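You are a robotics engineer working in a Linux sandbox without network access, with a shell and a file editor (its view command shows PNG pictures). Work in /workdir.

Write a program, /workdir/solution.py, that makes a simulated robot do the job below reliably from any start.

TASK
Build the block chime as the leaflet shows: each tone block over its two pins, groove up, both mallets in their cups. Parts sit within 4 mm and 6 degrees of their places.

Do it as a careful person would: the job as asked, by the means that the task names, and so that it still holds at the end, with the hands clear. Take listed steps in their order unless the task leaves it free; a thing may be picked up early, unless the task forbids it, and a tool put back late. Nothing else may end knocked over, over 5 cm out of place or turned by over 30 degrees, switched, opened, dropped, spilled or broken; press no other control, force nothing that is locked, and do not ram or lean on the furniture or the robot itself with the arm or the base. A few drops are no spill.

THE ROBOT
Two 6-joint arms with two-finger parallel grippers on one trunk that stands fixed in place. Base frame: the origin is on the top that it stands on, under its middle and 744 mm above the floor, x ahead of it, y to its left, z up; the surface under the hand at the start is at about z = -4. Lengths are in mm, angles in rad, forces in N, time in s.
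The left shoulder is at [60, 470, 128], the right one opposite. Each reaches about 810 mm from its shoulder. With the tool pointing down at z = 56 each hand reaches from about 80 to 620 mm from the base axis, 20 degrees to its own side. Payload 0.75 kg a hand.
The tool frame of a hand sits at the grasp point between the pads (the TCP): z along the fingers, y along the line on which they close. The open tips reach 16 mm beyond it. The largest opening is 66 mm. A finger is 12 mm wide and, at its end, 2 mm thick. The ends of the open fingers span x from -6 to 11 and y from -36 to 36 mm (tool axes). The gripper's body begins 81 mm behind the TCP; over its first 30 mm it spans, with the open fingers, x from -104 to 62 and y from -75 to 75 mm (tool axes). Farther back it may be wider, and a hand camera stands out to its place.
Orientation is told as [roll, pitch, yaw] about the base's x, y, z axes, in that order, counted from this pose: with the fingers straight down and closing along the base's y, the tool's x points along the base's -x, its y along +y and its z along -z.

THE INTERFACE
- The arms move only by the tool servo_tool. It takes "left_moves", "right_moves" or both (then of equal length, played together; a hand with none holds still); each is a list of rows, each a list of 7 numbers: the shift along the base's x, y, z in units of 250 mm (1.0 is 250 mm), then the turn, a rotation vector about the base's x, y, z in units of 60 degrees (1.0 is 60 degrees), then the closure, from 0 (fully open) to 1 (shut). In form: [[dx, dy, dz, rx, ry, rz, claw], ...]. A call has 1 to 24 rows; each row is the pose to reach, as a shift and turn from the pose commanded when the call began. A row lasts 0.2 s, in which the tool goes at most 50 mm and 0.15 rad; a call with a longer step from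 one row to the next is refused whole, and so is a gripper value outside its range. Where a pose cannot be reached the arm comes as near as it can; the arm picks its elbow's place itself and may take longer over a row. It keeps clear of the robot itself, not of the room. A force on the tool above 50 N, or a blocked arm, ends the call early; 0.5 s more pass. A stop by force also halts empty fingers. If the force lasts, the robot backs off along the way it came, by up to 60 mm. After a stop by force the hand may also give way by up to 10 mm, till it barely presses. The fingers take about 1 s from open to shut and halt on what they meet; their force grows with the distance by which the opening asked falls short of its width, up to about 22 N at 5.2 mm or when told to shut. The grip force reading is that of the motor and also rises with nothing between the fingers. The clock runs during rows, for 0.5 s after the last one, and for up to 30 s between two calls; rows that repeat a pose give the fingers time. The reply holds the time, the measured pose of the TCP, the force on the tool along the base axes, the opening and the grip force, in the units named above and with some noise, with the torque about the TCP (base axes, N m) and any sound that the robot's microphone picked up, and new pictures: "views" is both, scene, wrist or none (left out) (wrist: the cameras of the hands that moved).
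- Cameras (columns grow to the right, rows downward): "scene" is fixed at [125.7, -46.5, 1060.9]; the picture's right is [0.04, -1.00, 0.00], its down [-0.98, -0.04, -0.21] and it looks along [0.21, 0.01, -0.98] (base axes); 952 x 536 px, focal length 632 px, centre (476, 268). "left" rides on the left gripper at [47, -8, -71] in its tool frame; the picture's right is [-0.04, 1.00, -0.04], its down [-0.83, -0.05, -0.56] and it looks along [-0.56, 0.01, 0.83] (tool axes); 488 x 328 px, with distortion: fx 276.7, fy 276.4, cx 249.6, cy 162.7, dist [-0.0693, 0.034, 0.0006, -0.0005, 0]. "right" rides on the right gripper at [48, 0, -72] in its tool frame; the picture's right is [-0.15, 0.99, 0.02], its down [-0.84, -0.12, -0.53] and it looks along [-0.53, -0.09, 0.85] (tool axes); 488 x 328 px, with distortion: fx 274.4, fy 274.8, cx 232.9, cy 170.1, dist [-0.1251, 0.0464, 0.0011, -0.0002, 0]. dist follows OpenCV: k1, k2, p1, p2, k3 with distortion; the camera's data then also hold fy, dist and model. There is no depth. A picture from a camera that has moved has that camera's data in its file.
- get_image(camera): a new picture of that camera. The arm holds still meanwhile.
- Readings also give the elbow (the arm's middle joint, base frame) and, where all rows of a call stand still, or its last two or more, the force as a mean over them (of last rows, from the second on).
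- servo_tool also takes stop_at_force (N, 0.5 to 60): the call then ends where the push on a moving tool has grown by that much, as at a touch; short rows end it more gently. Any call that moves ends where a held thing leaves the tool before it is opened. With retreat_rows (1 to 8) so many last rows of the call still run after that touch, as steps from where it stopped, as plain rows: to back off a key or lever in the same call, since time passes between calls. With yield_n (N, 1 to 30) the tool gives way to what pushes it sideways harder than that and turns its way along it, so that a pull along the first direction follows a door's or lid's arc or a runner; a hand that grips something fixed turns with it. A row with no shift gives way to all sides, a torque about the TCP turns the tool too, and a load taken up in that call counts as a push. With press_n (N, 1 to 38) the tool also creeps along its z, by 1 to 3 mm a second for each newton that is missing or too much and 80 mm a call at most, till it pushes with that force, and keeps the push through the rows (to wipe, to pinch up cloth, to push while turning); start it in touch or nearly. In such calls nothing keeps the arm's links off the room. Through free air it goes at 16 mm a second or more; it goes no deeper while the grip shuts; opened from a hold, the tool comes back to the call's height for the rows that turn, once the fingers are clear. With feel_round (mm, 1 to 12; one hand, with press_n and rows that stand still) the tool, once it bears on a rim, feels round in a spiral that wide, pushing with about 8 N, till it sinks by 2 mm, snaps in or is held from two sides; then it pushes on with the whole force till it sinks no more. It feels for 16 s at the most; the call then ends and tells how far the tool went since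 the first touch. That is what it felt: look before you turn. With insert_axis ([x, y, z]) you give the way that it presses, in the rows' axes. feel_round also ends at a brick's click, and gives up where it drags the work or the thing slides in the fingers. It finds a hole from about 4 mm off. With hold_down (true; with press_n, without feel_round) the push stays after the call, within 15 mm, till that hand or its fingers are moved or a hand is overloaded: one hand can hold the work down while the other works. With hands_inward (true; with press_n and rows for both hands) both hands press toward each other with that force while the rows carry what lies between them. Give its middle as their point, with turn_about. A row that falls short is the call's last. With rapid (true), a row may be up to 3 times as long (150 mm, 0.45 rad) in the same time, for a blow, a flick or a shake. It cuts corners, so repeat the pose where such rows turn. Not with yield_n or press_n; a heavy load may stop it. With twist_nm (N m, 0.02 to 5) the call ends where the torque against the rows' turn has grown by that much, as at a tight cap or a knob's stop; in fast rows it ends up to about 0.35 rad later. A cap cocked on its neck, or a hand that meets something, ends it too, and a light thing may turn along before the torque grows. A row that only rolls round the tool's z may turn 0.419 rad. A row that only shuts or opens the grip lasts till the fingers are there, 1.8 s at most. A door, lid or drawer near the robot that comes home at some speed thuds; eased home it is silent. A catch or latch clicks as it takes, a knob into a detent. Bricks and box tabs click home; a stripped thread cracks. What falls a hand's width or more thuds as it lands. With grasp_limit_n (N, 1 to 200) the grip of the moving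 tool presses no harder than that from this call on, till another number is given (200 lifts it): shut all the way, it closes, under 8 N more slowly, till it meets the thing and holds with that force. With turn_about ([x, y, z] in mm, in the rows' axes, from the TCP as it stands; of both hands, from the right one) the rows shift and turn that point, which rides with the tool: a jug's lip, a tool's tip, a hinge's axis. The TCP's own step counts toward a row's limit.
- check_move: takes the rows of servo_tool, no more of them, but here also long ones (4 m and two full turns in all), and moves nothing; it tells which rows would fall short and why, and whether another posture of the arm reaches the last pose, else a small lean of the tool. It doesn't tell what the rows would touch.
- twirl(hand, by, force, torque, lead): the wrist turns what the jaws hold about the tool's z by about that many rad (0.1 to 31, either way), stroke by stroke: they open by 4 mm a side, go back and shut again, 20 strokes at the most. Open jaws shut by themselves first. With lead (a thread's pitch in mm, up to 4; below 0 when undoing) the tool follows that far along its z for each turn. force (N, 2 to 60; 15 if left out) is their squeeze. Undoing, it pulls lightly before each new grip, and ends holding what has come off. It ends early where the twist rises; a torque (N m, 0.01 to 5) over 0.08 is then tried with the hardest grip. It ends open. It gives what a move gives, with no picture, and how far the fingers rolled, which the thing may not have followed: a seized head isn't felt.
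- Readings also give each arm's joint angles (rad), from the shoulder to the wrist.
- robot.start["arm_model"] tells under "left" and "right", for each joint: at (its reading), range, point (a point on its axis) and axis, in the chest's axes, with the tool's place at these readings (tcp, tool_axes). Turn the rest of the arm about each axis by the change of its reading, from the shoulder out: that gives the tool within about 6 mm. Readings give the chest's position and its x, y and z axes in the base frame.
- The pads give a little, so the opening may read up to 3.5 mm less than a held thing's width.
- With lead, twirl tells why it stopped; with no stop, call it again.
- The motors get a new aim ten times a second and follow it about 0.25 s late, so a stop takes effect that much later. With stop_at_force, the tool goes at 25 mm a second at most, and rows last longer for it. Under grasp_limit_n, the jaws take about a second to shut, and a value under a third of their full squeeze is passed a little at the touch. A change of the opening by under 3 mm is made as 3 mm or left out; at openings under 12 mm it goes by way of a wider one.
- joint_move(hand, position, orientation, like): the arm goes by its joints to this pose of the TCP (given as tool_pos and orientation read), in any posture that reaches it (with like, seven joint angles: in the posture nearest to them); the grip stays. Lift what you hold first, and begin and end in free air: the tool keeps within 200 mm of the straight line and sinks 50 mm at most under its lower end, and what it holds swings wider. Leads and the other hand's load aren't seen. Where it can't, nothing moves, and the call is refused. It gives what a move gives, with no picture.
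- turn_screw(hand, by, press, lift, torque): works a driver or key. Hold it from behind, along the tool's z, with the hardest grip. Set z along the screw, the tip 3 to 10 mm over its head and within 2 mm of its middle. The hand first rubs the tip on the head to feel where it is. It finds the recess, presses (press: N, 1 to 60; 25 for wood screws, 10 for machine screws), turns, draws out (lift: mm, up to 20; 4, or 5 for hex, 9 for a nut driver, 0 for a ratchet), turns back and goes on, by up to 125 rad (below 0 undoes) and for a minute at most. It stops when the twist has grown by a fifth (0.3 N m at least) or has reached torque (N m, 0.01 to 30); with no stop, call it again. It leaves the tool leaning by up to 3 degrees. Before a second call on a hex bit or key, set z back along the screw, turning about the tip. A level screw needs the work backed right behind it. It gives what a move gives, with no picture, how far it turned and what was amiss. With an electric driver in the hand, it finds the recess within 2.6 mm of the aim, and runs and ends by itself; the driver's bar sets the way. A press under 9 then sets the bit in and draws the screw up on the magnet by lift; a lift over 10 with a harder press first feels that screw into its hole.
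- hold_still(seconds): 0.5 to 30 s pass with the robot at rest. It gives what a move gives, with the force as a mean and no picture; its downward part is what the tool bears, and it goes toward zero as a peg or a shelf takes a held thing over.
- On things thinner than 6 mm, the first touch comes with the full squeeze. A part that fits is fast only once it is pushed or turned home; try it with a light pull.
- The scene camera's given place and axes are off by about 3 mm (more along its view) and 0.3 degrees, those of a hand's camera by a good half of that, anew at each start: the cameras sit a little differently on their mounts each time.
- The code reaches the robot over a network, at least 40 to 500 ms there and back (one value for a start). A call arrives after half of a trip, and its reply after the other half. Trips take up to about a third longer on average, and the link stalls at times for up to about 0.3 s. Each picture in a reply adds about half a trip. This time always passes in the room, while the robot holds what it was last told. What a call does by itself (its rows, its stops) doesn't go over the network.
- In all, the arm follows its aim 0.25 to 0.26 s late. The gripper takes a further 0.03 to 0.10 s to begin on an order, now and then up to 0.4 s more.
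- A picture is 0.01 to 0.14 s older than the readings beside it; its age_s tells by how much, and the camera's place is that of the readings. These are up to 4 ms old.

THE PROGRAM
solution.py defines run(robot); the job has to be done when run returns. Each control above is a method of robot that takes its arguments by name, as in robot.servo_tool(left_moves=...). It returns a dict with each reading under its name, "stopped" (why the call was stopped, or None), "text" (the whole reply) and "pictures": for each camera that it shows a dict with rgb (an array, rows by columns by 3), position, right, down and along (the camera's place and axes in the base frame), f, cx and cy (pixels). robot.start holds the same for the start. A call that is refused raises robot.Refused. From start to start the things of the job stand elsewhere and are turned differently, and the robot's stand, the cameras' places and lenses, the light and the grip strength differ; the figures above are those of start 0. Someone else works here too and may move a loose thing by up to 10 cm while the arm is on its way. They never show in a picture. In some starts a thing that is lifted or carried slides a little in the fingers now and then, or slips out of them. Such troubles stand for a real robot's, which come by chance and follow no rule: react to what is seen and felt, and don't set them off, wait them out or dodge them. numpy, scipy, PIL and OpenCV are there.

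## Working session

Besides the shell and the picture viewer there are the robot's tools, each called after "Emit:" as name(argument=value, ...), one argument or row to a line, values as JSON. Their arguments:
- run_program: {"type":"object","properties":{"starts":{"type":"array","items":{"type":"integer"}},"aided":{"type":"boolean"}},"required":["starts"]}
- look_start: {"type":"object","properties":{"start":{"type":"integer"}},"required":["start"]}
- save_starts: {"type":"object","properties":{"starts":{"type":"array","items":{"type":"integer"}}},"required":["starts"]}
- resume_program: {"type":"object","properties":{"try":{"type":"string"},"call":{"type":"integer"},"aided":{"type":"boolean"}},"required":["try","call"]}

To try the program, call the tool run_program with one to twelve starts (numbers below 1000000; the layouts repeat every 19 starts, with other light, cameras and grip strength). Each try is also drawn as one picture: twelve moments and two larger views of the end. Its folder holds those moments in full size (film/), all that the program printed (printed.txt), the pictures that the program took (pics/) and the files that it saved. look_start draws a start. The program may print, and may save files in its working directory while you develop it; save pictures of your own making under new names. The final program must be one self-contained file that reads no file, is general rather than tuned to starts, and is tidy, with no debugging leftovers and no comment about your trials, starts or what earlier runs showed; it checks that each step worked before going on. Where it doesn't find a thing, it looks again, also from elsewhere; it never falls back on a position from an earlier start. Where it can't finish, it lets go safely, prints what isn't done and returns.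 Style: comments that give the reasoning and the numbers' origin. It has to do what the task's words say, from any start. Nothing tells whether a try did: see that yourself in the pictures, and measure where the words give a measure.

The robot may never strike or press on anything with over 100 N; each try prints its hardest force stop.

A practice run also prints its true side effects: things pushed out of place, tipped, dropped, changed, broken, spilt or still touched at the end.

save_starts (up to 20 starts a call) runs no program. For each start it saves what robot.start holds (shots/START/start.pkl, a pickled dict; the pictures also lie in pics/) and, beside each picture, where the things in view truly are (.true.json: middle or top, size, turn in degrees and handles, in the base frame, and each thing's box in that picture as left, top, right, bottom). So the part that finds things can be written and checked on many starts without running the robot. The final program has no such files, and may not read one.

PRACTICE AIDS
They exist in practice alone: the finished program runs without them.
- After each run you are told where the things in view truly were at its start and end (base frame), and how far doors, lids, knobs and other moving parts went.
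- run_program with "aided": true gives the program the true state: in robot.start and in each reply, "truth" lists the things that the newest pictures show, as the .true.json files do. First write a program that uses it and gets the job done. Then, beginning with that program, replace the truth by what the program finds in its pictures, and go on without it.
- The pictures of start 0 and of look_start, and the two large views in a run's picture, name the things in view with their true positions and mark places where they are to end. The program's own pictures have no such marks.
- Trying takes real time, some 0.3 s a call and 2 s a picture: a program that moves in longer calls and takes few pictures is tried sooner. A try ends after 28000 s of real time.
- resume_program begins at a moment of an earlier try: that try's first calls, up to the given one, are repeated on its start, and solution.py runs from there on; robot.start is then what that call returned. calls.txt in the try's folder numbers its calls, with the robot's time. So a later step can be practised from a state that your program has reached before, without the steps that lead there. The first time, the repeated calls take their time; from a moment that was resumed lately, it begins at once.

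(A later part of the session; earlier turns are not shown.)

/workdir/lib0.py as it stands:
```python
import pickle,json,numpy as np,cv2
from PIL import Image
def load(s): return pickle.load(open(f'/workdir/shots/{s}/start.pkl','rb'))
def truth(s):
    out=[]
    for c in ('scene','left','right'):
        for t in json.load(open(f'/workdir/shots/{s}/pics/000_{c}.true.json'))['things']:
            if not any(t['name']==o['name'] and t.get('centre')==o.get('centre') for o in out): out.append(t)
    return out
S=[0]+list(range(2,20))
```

View /workdir/v/leaf0.png

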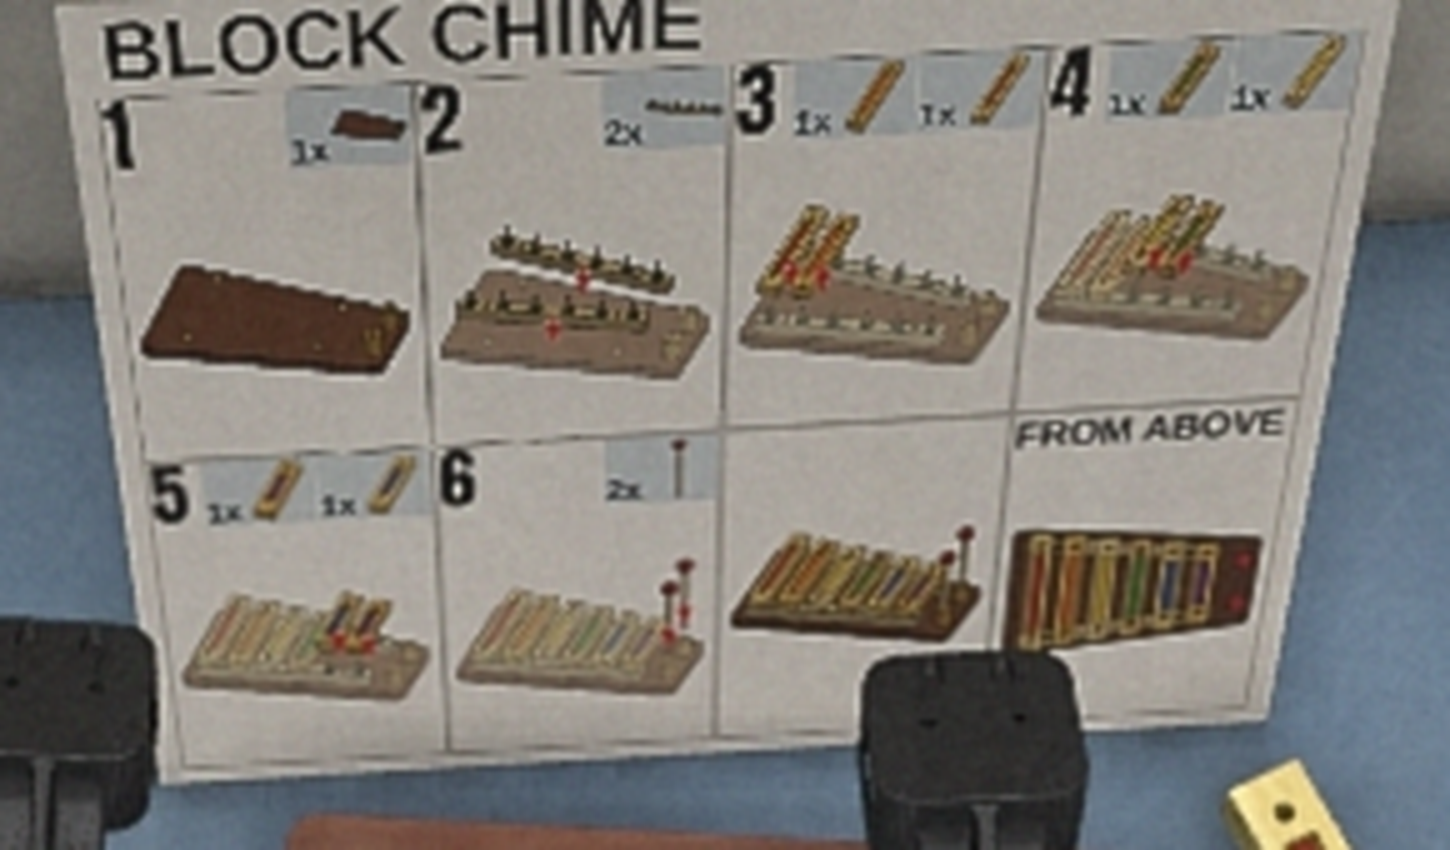

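View /workdir/v/m0.png

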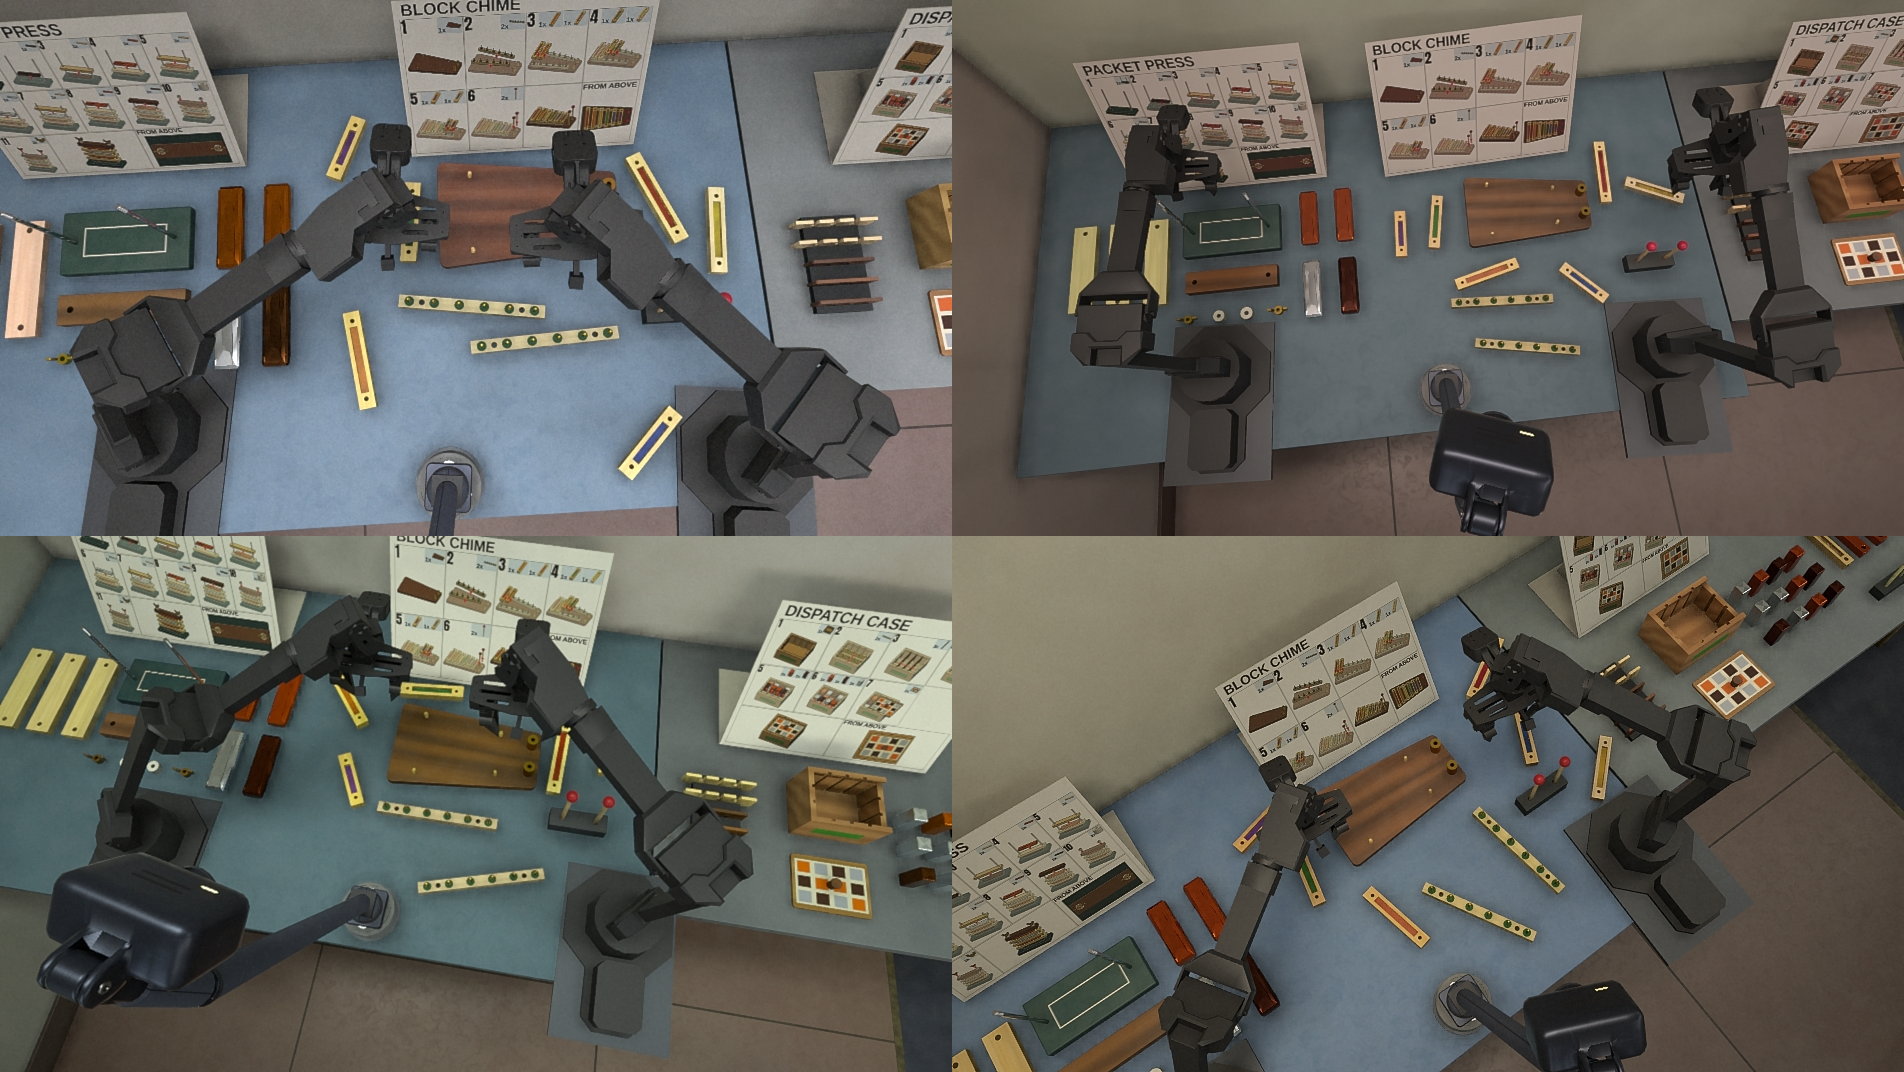

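View /workdir/v/m1.png

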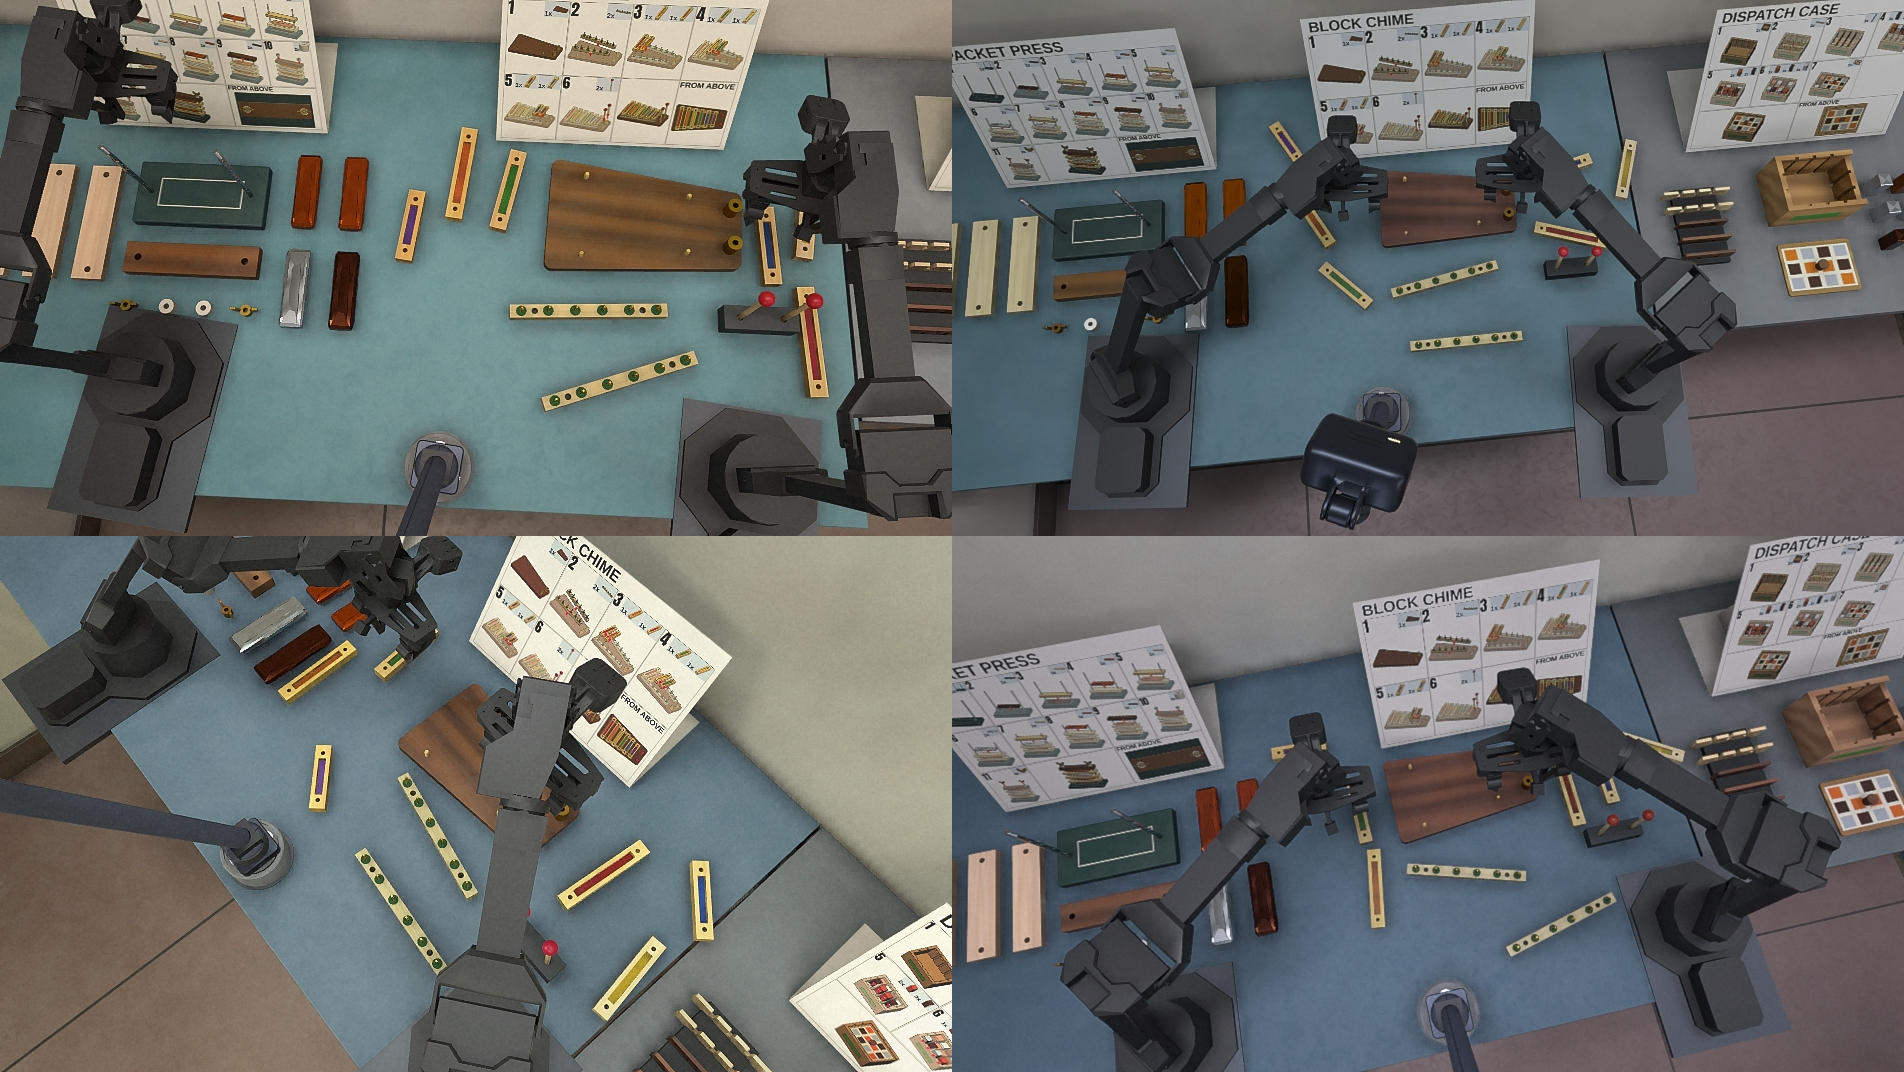

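View /workdir/v/m2.png

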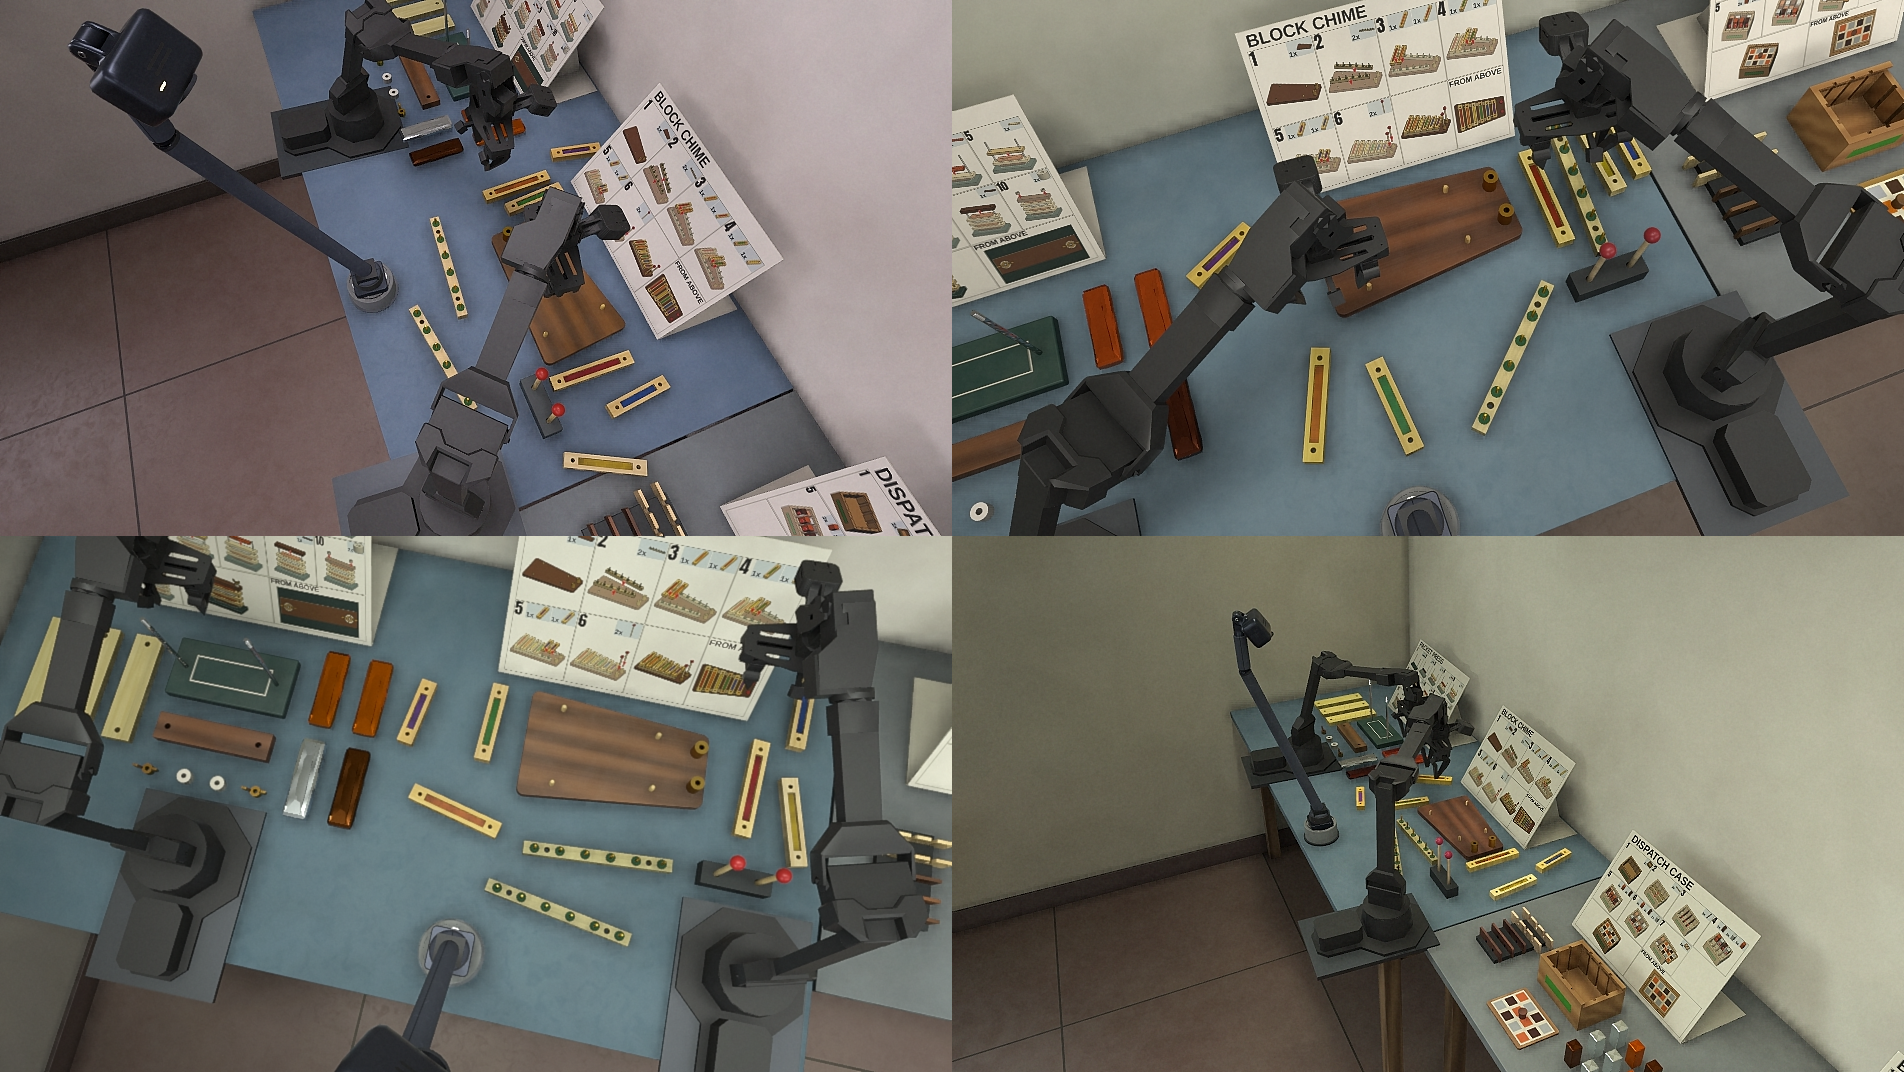

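View /workdir/v/m3.png

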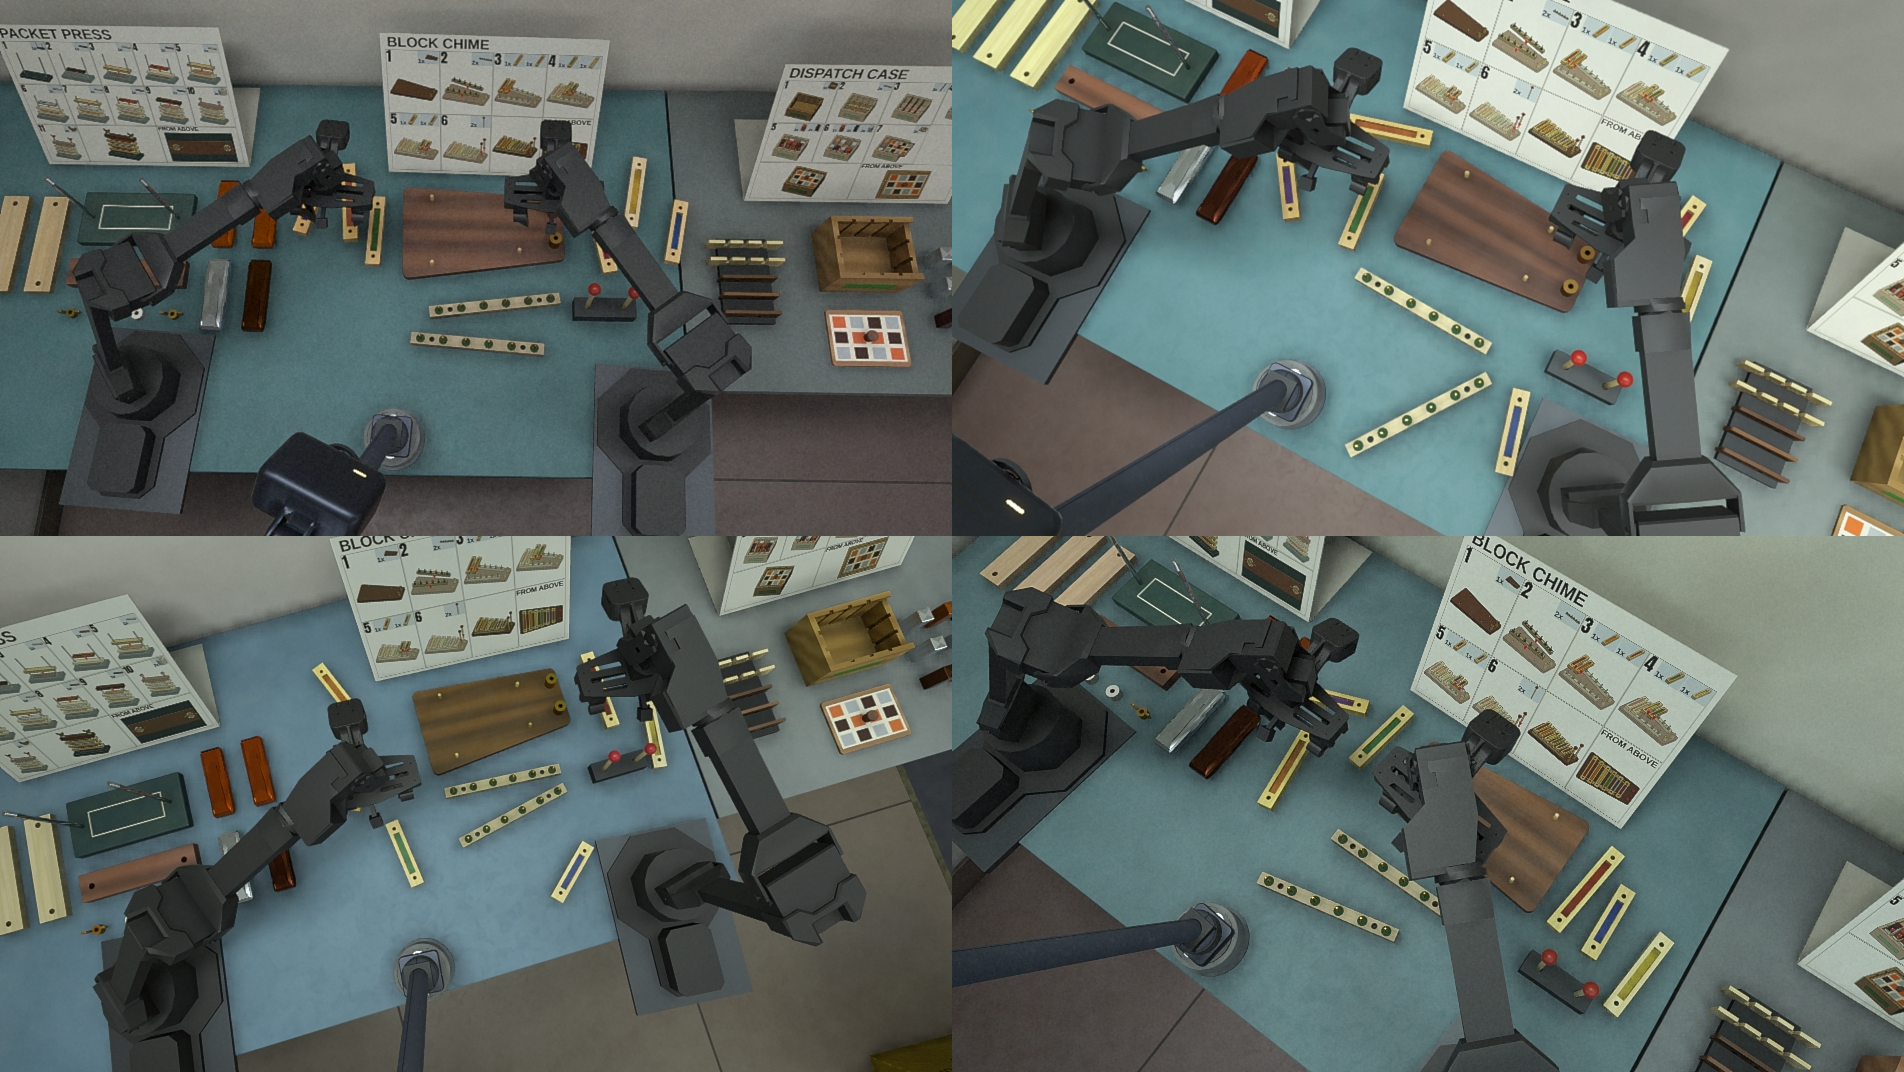

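View /workdir/v/m4.png

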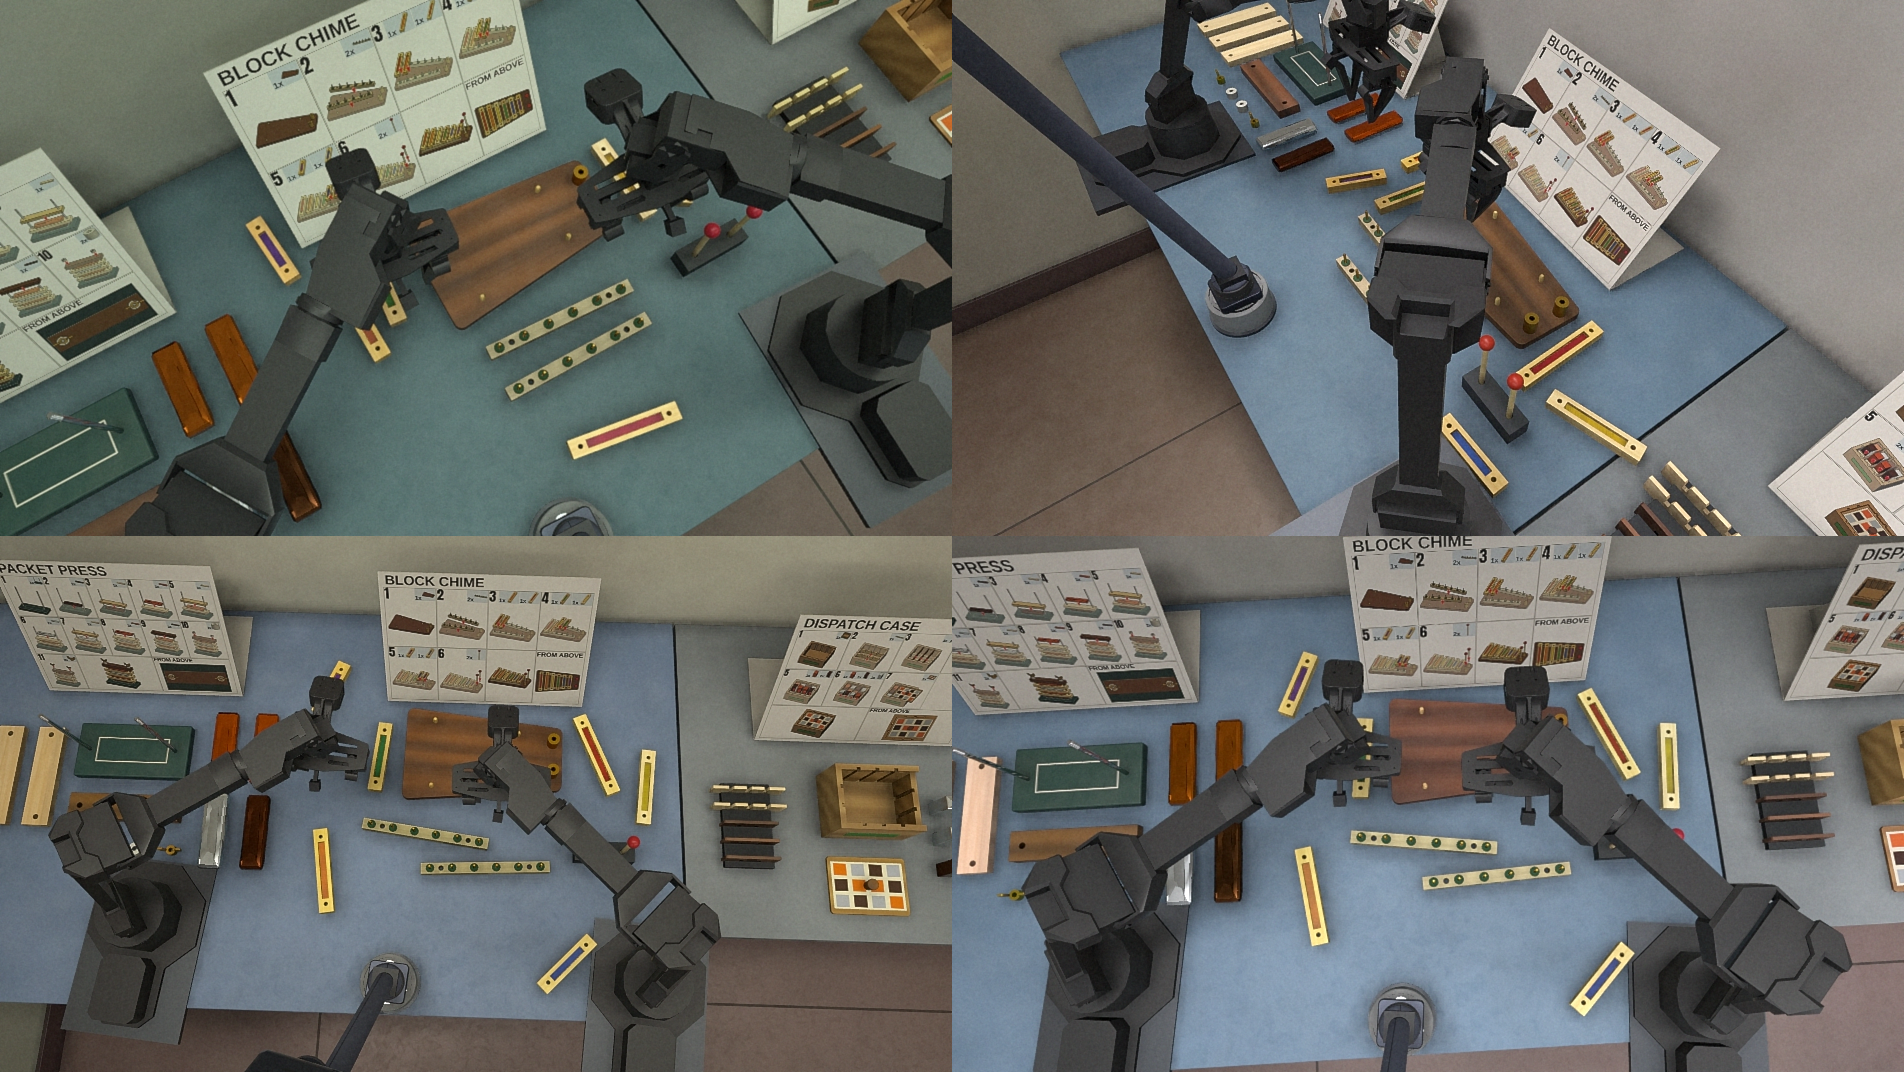

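```bash
cd /workdir; python3 -c "
from lib0 import *
for s in S:
    d=load(s); p=d['pictures']['scene']
    print('==',s,p['position'],p['f'],p.get('dist'),p['rgb'].shape, 'L',d['left_tool_pos'],'R',d['right_tool_pos'])
    o=[]
    for t in truth(s):
        n=t['name']
        if any(k in n for k in ('chime','rail','tone','mallet','leaflet')):
            o.append('%s %s %s y%d'%(n.split()[0][:4],[int(v) for v in t['centre']],int(t['size'][0]) if 'chime' not in n else t['size'],t['yaw'])+(' TILT%d'%t['tilt'] if t['tilt']>2 else ''))
    print('; '.join(o).replace(', ',','))
"
```

```text
== 0 [ 125.7  -46.5 1060.9] 632.2 None (536, 952, 3) L [341.9, 84.7, 225.9] R [319.0, -150.2, 278.6]
chim [455,-114,19] [311.0,188.0,46.0] y-85; pinn [233,-146,18] 245 y-82; pinn [284,-23,18] 245 y-92; red [487,-335,5] 171 y-151; oran [188,158,5] 161 y-165; yell [433,-438,5] 150 y0; gree [427,88,5] 140 y0; blue [75,-317,5] 130 y141; purp [558,210,5] 119 y-17; mall [287,-331,72] 23 y-84; mall [291,-399,72] 23 y-84; leaf [659,-94,120] 394 y-84
== 2 [ -95.    40.5 1195.9] 559.0 None (536, 952, 3) L [395.1, 469.8, 203.1] R [298.1, -444.4, 316.0]
chim [400,-217,15] [283.0,171.0,42.0] y-89; pinn [184,-137,15] 223 y90; pinn [80,-181,15] 223 y82; red [481,-403,3] 156 y-2; oran [247,-109,3] 146 y-73; yell [427,-516,3] 137 y-113; gree [378,-3,3] 127 y-7; blue [214,-321,3] 118 y47; purp [353,78,3] 109 y0; mall [253,-439,64] 21 y-87; mall [254,-501,64] 21 y-87; leaf [600,472,134] 442 y-87
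== 3 [-133.3 -223.4 1040.3] 535.7 None (536, 952, 3) L [349.3, 48.4, 229.1] R [271.9, -225.5, 308.4]
chim [368,-117,21] [313.0,189.0,46.0] y-89; pinn [212,-86,21] 246 y-89; pinn [95,-198,21] 246 y-73; red [391,-315,8] 172 y-2; oran [454,168,8] 162 y39; yell [317,-509,8] 151 y26; gree [501,-14,8] 141 y96; blue [432,-407,8] 130 y6; purp [259,108,8] 120 y28; mall [249,-336,75] 23 y-89; mall [250,-403,75] 23 y-89; leaf [638,-127,134] 431 y-89
== 4 [ -79.1  129.8 1399.1] 736.3 None (536, 952, 3) L [343.2, 80.0, 216.6] R [309.4, -281.7, 324.7]
chim [423,-117,13] [295.0,178.0,43.0] y-89; pinn [124,-122,13] 232 y-148; pinn [183,-259,13] 232 y-169; red [558,-445,0] 162 y123; oran [203,15,0] 152 y15; yell [231,-508,0] 142 y-45; gree [371,114,0] 133 y-9; blue [373,-419,0] 123 y-24; purp [509,149,0] 113 y107; mall [252,-340,64] 22 y-88; mall [254,-402,64] 22 y-88; leaf [638,-119,117] 398 y-88
== 5 [  -5.8  -61.6 1176.8] 736.3 None (536, 952, 3) L [396.4, 470.0, 266.0] R [376.3, -393.1, 270.5]
chim [446,-269,21] [323.0,195.0,47.0] y-87; pinn [176,-258,20] 254 y-64; pinn [279,-195,20] 254 y-80; red [288,-552,7] 178 y-170; oran [484,47,7] 167 y0; yell [503,-537,7] 156 y-2; gree [466,-36,7] 145 y-6; blue [438,-476,7] 134 y9; purp [377,116,7] 124 y180; mall [306,-432,76] 24 y-83; mall [314,-501,76] 24 y-83; leaf [591,499,122] 395 y-83
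== 6 [-154.4  -77.9 1423.2] 736.3 None (536, 952, 3) L [347.8, 54.1, 211.7] R [336.3, -247.8, 268.9]
chim [424,-135,13] [278.0,168.0,41.0] y-89; pinn [267,-124,12] 219 y-75; pinn [140,-162,12] 219 y-86; red [355,-386,0] 153 y-104; oran [405,145,0] 144 y-147; yell [501,-512,0] 135 y165; gree [258,74,0] 125 y49; blue [508,-384,0] 116 y-72; purp [576,202,0] 107 y34; mall [283,-346,60] 20 y-85; mall [285,-407,60] 20 y-86; leaf [653,-86,130] 436 y-85
== 7 [  42.7 -486.8 1115.7] 714.9 None (536, 952, 3) L [350.0, 42.9, 225.4] R [305.5, -286.5, 343.0]
chim [382,-141,21] [300.0,182.0,44.0] y-90; pinn [238,-164,20] 236 y-102; pinn [115,-223,20] 236 y84; red [395,-391,8] 165 y-7; oran [277,210,8] 155 y-179; yell [310,-531,8] 145 y-173; gree [422,138,8] 135 y-175; blue [481,-522,8] 125 y46; purp [158,42,8] 115 y47; mall [230,-429,73] 22 y-91 TILT3; leaf [621,-111,124] 396 y-88
== 8 [  46.6   20.6 1090.7] 585.2 None (536, 952, 3) L [332.4, 116.4, 217.9] R [309.8, -168.7, 272.6]
chim [400,-119,17] [282.0,170.0,41.0] y-89; pinn [103,-235,16] 222 y104; pinn [232,-88,16] 222 y-106; red [353,-321,4] 155 y0; oran [240,83,4] 146 y173; yell [401,-505,4] 136 y58; gree [393,86,4] 127 y2; blue [363,-398,4] 117 y-179; purp [545,181,4] 108 y-92; mall [248,-346,65] 21 y-90; mall [245,-408,65] 21 y-90; leaf [611,-195,131] 426 y-91
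== 9 [  89.4 -523.7 1092.6] 540.5 None (536, 952, 3) L [278.2, 74.8, 282.8] R [295.6, -194.3, 301.7]
chim [378,-102,22] [322.0,195.0,47.0] y100; pinn [173,4,22] 254 y89; pinn [106,-196,22] 254 y104; red [392,-312,8] 177 y2; oran [388,163,8] 167 y5; yell [349,-488,8] 156 y-22; gree [417,118,8] 145 y-171; blue [462,-387,8] 134 y-170; purp [563,219,8] 124 y-7; mall [267,-316,77] 24 y-85; mall [273,-385,77] 24 y-85; leaf [635,-65,135] 432 y-86
== 10 [ -70.1   18.6 1069.9] 736.3 None (536, 952, 3) L [287.2, 17.7, 226.6] R [332.2, -313.6, 290.3]
chim [426,-140,17] [321.0,194.0,47.0] y-89; pinn [183,-212,16] 253 y-46; pinn [419,-417,16] 253 y-4; red [416,-360,3] 177 y-1; oran [209,85,3] 166 y-20; yell [464,-474,3] 155 y3; gree [170,-19,3] 145 y6; blue [468,-527,3] 134 y1; purp [486,162,3] 123 y121; mall [251,-362,72] 24 y-89; mall [252,-430,72] 24 y-89; leaf [637,-162,118] 396 y-90
== 11 [ -26.3  -46.1 1197.4] 711.0 None (536, 952, 3) L [396.6, 469.8, 279.9] R [436.0, -373.2, 285.5]
chim [385,-210,16] [319.0,193.0,47.0] y-89; pinn [99,-159,15] 251 y-100; pinn [204,-209,15] 251 y94; red [376,-451,2] 176 y-5; oran [233,43,2] 165 y76; yell [330,-528,2] 154 y12; gree [404,13,2] 144 y-3; blue [530,-524,2] 133 y176; purp [396,146,2] 122 y-9; mall [212,-403,71] 23 y-91; mall [209,-472,71] 23 y-91; leaf [613,483,135] 453 y-91; leaf [607,-207,135] 453 y-91
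== 12 [ -361.7 -1861.8  1353.8] 736.3 None (536, 952, 3) L [335.9, 107.5, 223.4] R [300.3, -185.5, 280.5]
chim [426,-125,17] [305.0,185.0,45.0] y-86; pinn [184,-177,17] 240 y76; pinn [263,-144,17] 240 y-83; red [441,-313,4] 168 y5; oran [430,179,4] 158 y151; yell [443,-447,4] 148 y-170; gree [310,62,4] 137 y-6; blue [610,-381,4] 127 y18; purp [172,150,4] 117 y74; mall [265,-326,70] 22 y-86; mall [267,-392,70] 22 y-86; leaf [640,-74,129] 425 y-86
== 13 [-132.8 -154.2 1369.7] 736.3 None (536, 952, 3) L [333.9, 111.0, 225.9] R [340.4, -241.4, 266.5]
chim [419,-132,16] [320.0,194.0,47.0] y-84; pinn [187,-137,15] 252 y-91; pinn [265,-165,15] 252 y-79; red [435,-364,2] 176 y-166; oran [461,142,2] 166 y9; yell [526,-433,2] 155 y-7; gree [402,82,2] 144 y2; blue [446,-516,2] 134 y171; purp [446,220,2] 123 y-11; mall [271,-339,71] 24 y-86; mall [272,-408,71] 24 y-86; leaf [641,-131,123] 414 y-88
== 14 [  41.7 -227.9 1077.2] 669.9 None (536, 952, 3) L [286.8, 28.2, 258.1] R [324.9, -323.4, 281.8]
chim [378,-194,17] [312.0,189.0,46.0] y-93; pinn [60,-197,16] 245 y-38; pinn [209,-131,16] 245 y-95; red [494,-450,3] 172 y168; oran [469,64,3] 161 y103; yell [411,-512,3] 151 y-179; gree [321,36,3] 140 y5; blue [99,-339,3] 130 y-169; purp [305,168,3] 120 y-146; mall [224,-371,71] 23 y-92; mall [223,-439,71] 23 y-93; leaf [618,-158,130] 429 y-91
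== 15 [ 113.1 -125.6 1034.9] 545.6 None (536, 952, 3) L [288.1, 0.5, 214.5] R [338.6, -373.1, 299.7]
chim [450,-222,13] [288.0,174.0,42.0] y-85; pinn [246,-219,12] 226 y-73; pinn [315,-213,12] 226 y-89; red [457,-439,0] 158 y6; oran [551,68,0] 149 y-153; yell [350,-521,0] 139 y176; gree [216,-3,0] 129 y-168; blue [119,-305,0] 120 y-42; purp [366,58,0] 110 y-22; mall [296,-403,62] 21 y-85; mall [299,-466,62] 21 y-85; leaf [664,-204,118] 400 y-88
== 16 [  90.7 -358.  1028.2] 657.3 None (536, 952, 3) L [286.7, 23.9, 224.4] R [280.2, -215.4, 292.6]
chim [423,-204,19] [300.0,182.0,44.0] y93; pinn [150,-105,19] 236 y106; pinn [253,-152,19] 236 y-86; red [427,-401,6] 165 y-4; oran [283,106,6] 155 y-166; yell [370,-536,6] 145 y-3; gree [427,21,6] 135 y-3; blue [406,-457,6] 125 y5; purp [429,129,6] 115 y113; mall [280,-412,71] 22 y-86; mall [282,-478,71] 22 y-86; leaf [639,-168,134] 434 y-88
== 17 [  91.3   94.9 1023. ] 736.3 None (536, 952, 3) L [346.5, 65.2, 217.6] R [291.1, -199.5, 266.8]
chim [411,-126,16] [289.0,175.0,42.0] y-86; pinn [210,-124,15] 227 y-87; pinn [269,-125,15] 227 y-90; red [94,-132,3] 159 y84; oran [401,131,3] 149 y6; yell [421,-313,3] 140 y-175; gree [429,82,3] 130 y-1; blue [399,-403,3] 120 y151; purp [544,205,3] 111 y10; mall [268,-338,65] 21 y-86; mall [269,-401,65] 21 y-86; leaf [635,-37,126] 415 y-87
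== 18 [ -54.2 -665.3  836.9] 609.2 None (536, 952, 3) L [283.6, 51.0, 271.1] R [313.3, -160.7, 224.4]
chim [410,-157,16] [308.0,186.0,45.0] y-90; pinn [193,-117,16] 243 y-87; pinn [272,-45,16] 243 y-89; red [391,-353,3] 170 y-176; oran [488,159,3] 159 y0; yell [357,-473,3] 149 y-69; gree [375,81,3] 139 y-4; blue [180,-412,3] 129 y-85; purp [306,172,3] 118 y-18; mall [252,-334,69] 23 y-88; mall [252,-401,69] 23 y-88; leaf [644,-95,121] 401 y-90
== 19 [ -13.4 -155.3 1389.7] 736.3 None (536, 952, 3) L [325.2, 135.6, 226.5] R [314.0, -160.4, 227.6]
chim [455,-114,19] [311.0,188.0,46.0] y-85; pinn [233,-146,18] 245 y-82; pinn [284,-23,18] 245 y-92; red [487,-335,5] 171 y-151; oran [188,158,5] 161 y-165; yell [433,-438,5] 150 y0; gree [427,88,5] 140 y0; blue [75,-317,5] 130 y141; purp [558,210,5] 119 y-17; mall [287,-331,72] 23 y-84; mall [291,-399,72] 23 y-84; leaf [659,-94,120] 394 y-84
```

```bash
cd /workdir; cat > exp_base.py <<'E'
import numpy as np, pickle, time
from scipy.spatial.transform import Rotation as Rot
R0=np.diag([-1.,1.,-1.])
LOG=[]
def toolR(o): return Rot.from_euler('xyz',o).as_matrix()@R0
def down(yaw,pitch=0,roll=0): return Rot.from_euler('xyz',np.radians([roll,pitch,yaw])).as_matrix()@R0
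class Bot:
    def __init__(s,robot):
        s.r=robot; s.last=robot.start; s.claw={'left':0.,'right':0.}
    def pose(s,h): return np.array(s.last[h+'_tool_pos']),toolR(s.last[h+'_orientation'])
    def move(s,h,p,R=None,claw=None,step=40,settle=1,**kw):
        p0,Ra=s.pose(h)
        if R is None: R=Ra
        d=np.array(p,float)-p0; w=Rot.from_matrix(R@Ra.T).as_rotvec()
        return s.rel(h,d,w,claw,step,settle,**kw)
    def rel(s,h,d,w=(0,0,0),claw=None,step=40,settle=1,**kw):
        d=np.array(d,float); w=np.array(w,float)
        if claw is not None: s.claw[h]=claw
        n=int(max(1,np.ceil(np.linalg.norm(d)/step),np.ceil(np.linalg.norm(w)/0.13)))
        k=int(np.ceil(n/(24-settle))); m=int(np.ceil(n/k))
        for _ in range(k):
            rows=[[*(d/k*min(1,(i+1)/m)/250),*(w/k*min(1,(i+1)/m)/np.radians(60)),s.claw[h]] for i in range(m+settle)]
            s.last=s.r.servo_tool(**{h+'_moves':[[float(v) for v in r] for r in rows]},**kw)
            if s.last['stopped']: print('STOP',s.last['stopped']); break
        return s.last
    def goto(s,h,p,R,n=2,**kw):
        for i in range(n):
            s.move(h,p,R,**kw); s.show(h,'goto%d'%i,p)
    def show(s,h,tag,p=None):
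        l=s.last
        print(tag,'t',l['time_s'],l[h+'_tool_pos'],'' if p is None else np.round(np.array(l[h+'_tool_pos'])-p,1),np.round(np.degrees(l[h+'_orientation']),1),'F',l[h+'_wrist_force'],'M',l[h+'_moment'],'gap',l[h+'_finger_gap'],l[h+'_grasp_force'])
    def pic(s,c,tag=''):
        r=s.r.get_image(camera=c); LOG.append(dict(tag=tag,cam=c,rep=dict(r),last={k:v for k,v in s.last.items() if k!='pictures'}))
        return r
def dump(): pickle.dump(LOG,open('log.pkl','wb'))
E
cat exp_base.py > solution.py; cat >> solution.py <<'E'
def run(robot):
    b=Bot(robot); h='right'
    print(robot.start['truth'][:2])
    try:
        b.goto(h,[400,-269,200],down(0)); r=b.pic(h,'base'); print(r['text']); print(list(r.keys()))
        b.goto(h,[400,-360,90],down(0)); b.pic(h,'cups')
        b.goto(h,[380,-200,70],down(0)); b.pic(h,'dowel')
        b.goto(h,[230,-195,80],down(0)); b.pic(h,'rail side')
        b.goto(h,[279,-235,130],down(100)); b.pic(h,'rail along')
        b.goto(h,[279,-195,70],down(100)); b.pic(h,'rail along'); b.pic('scene')
        b.goto(h,[279,-195,22],down(100)); b.pic(h,'rail low')
        b.rel(h,[0,0,0],claw=1); b.show(h,'shut'); print(b.last['text']); b.pic(h,'rail held')
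        b.rel(h,[0,0,60]); b.show(h,'up'); b.pic(h,'rail lifted')
        b.goto(h,[390,-250,80],down(100)); b.pic(h,'rail over'); b.pic('scene')
        b.goto(h,[279,-195,80],down(100))
        b.goto(h,[279,-195,24],down(100))
        b.rel(h,[0,0,0],claw=0)
        b.rel(h,[0,0,200])
        b.goto(h,[420,-476,200],down(9)); b.pic(h,'blue')
        b.goto(h,[438,-476,80],down(9)); b.pic(h,'blue')
        b.goto(h,[438,-476,22],down(9),claw=0.25); b.pic(h,'blue low')
        b.rel(h,[0,0,0],claw=1); b.show(h,'shut'); b.pic(h,'blue held')
        b.rel(h,[0,0,70]); b.show(h,'up'); b.pic(h,'blue lifted');b.pic('scene')
        b.rel(h,[0,0,-70]); b.rel(h,[0,0,0],claw=0.25); b.rel(h,[0,0,200])
    finally: dump()
E
```

```text
(no output)
```

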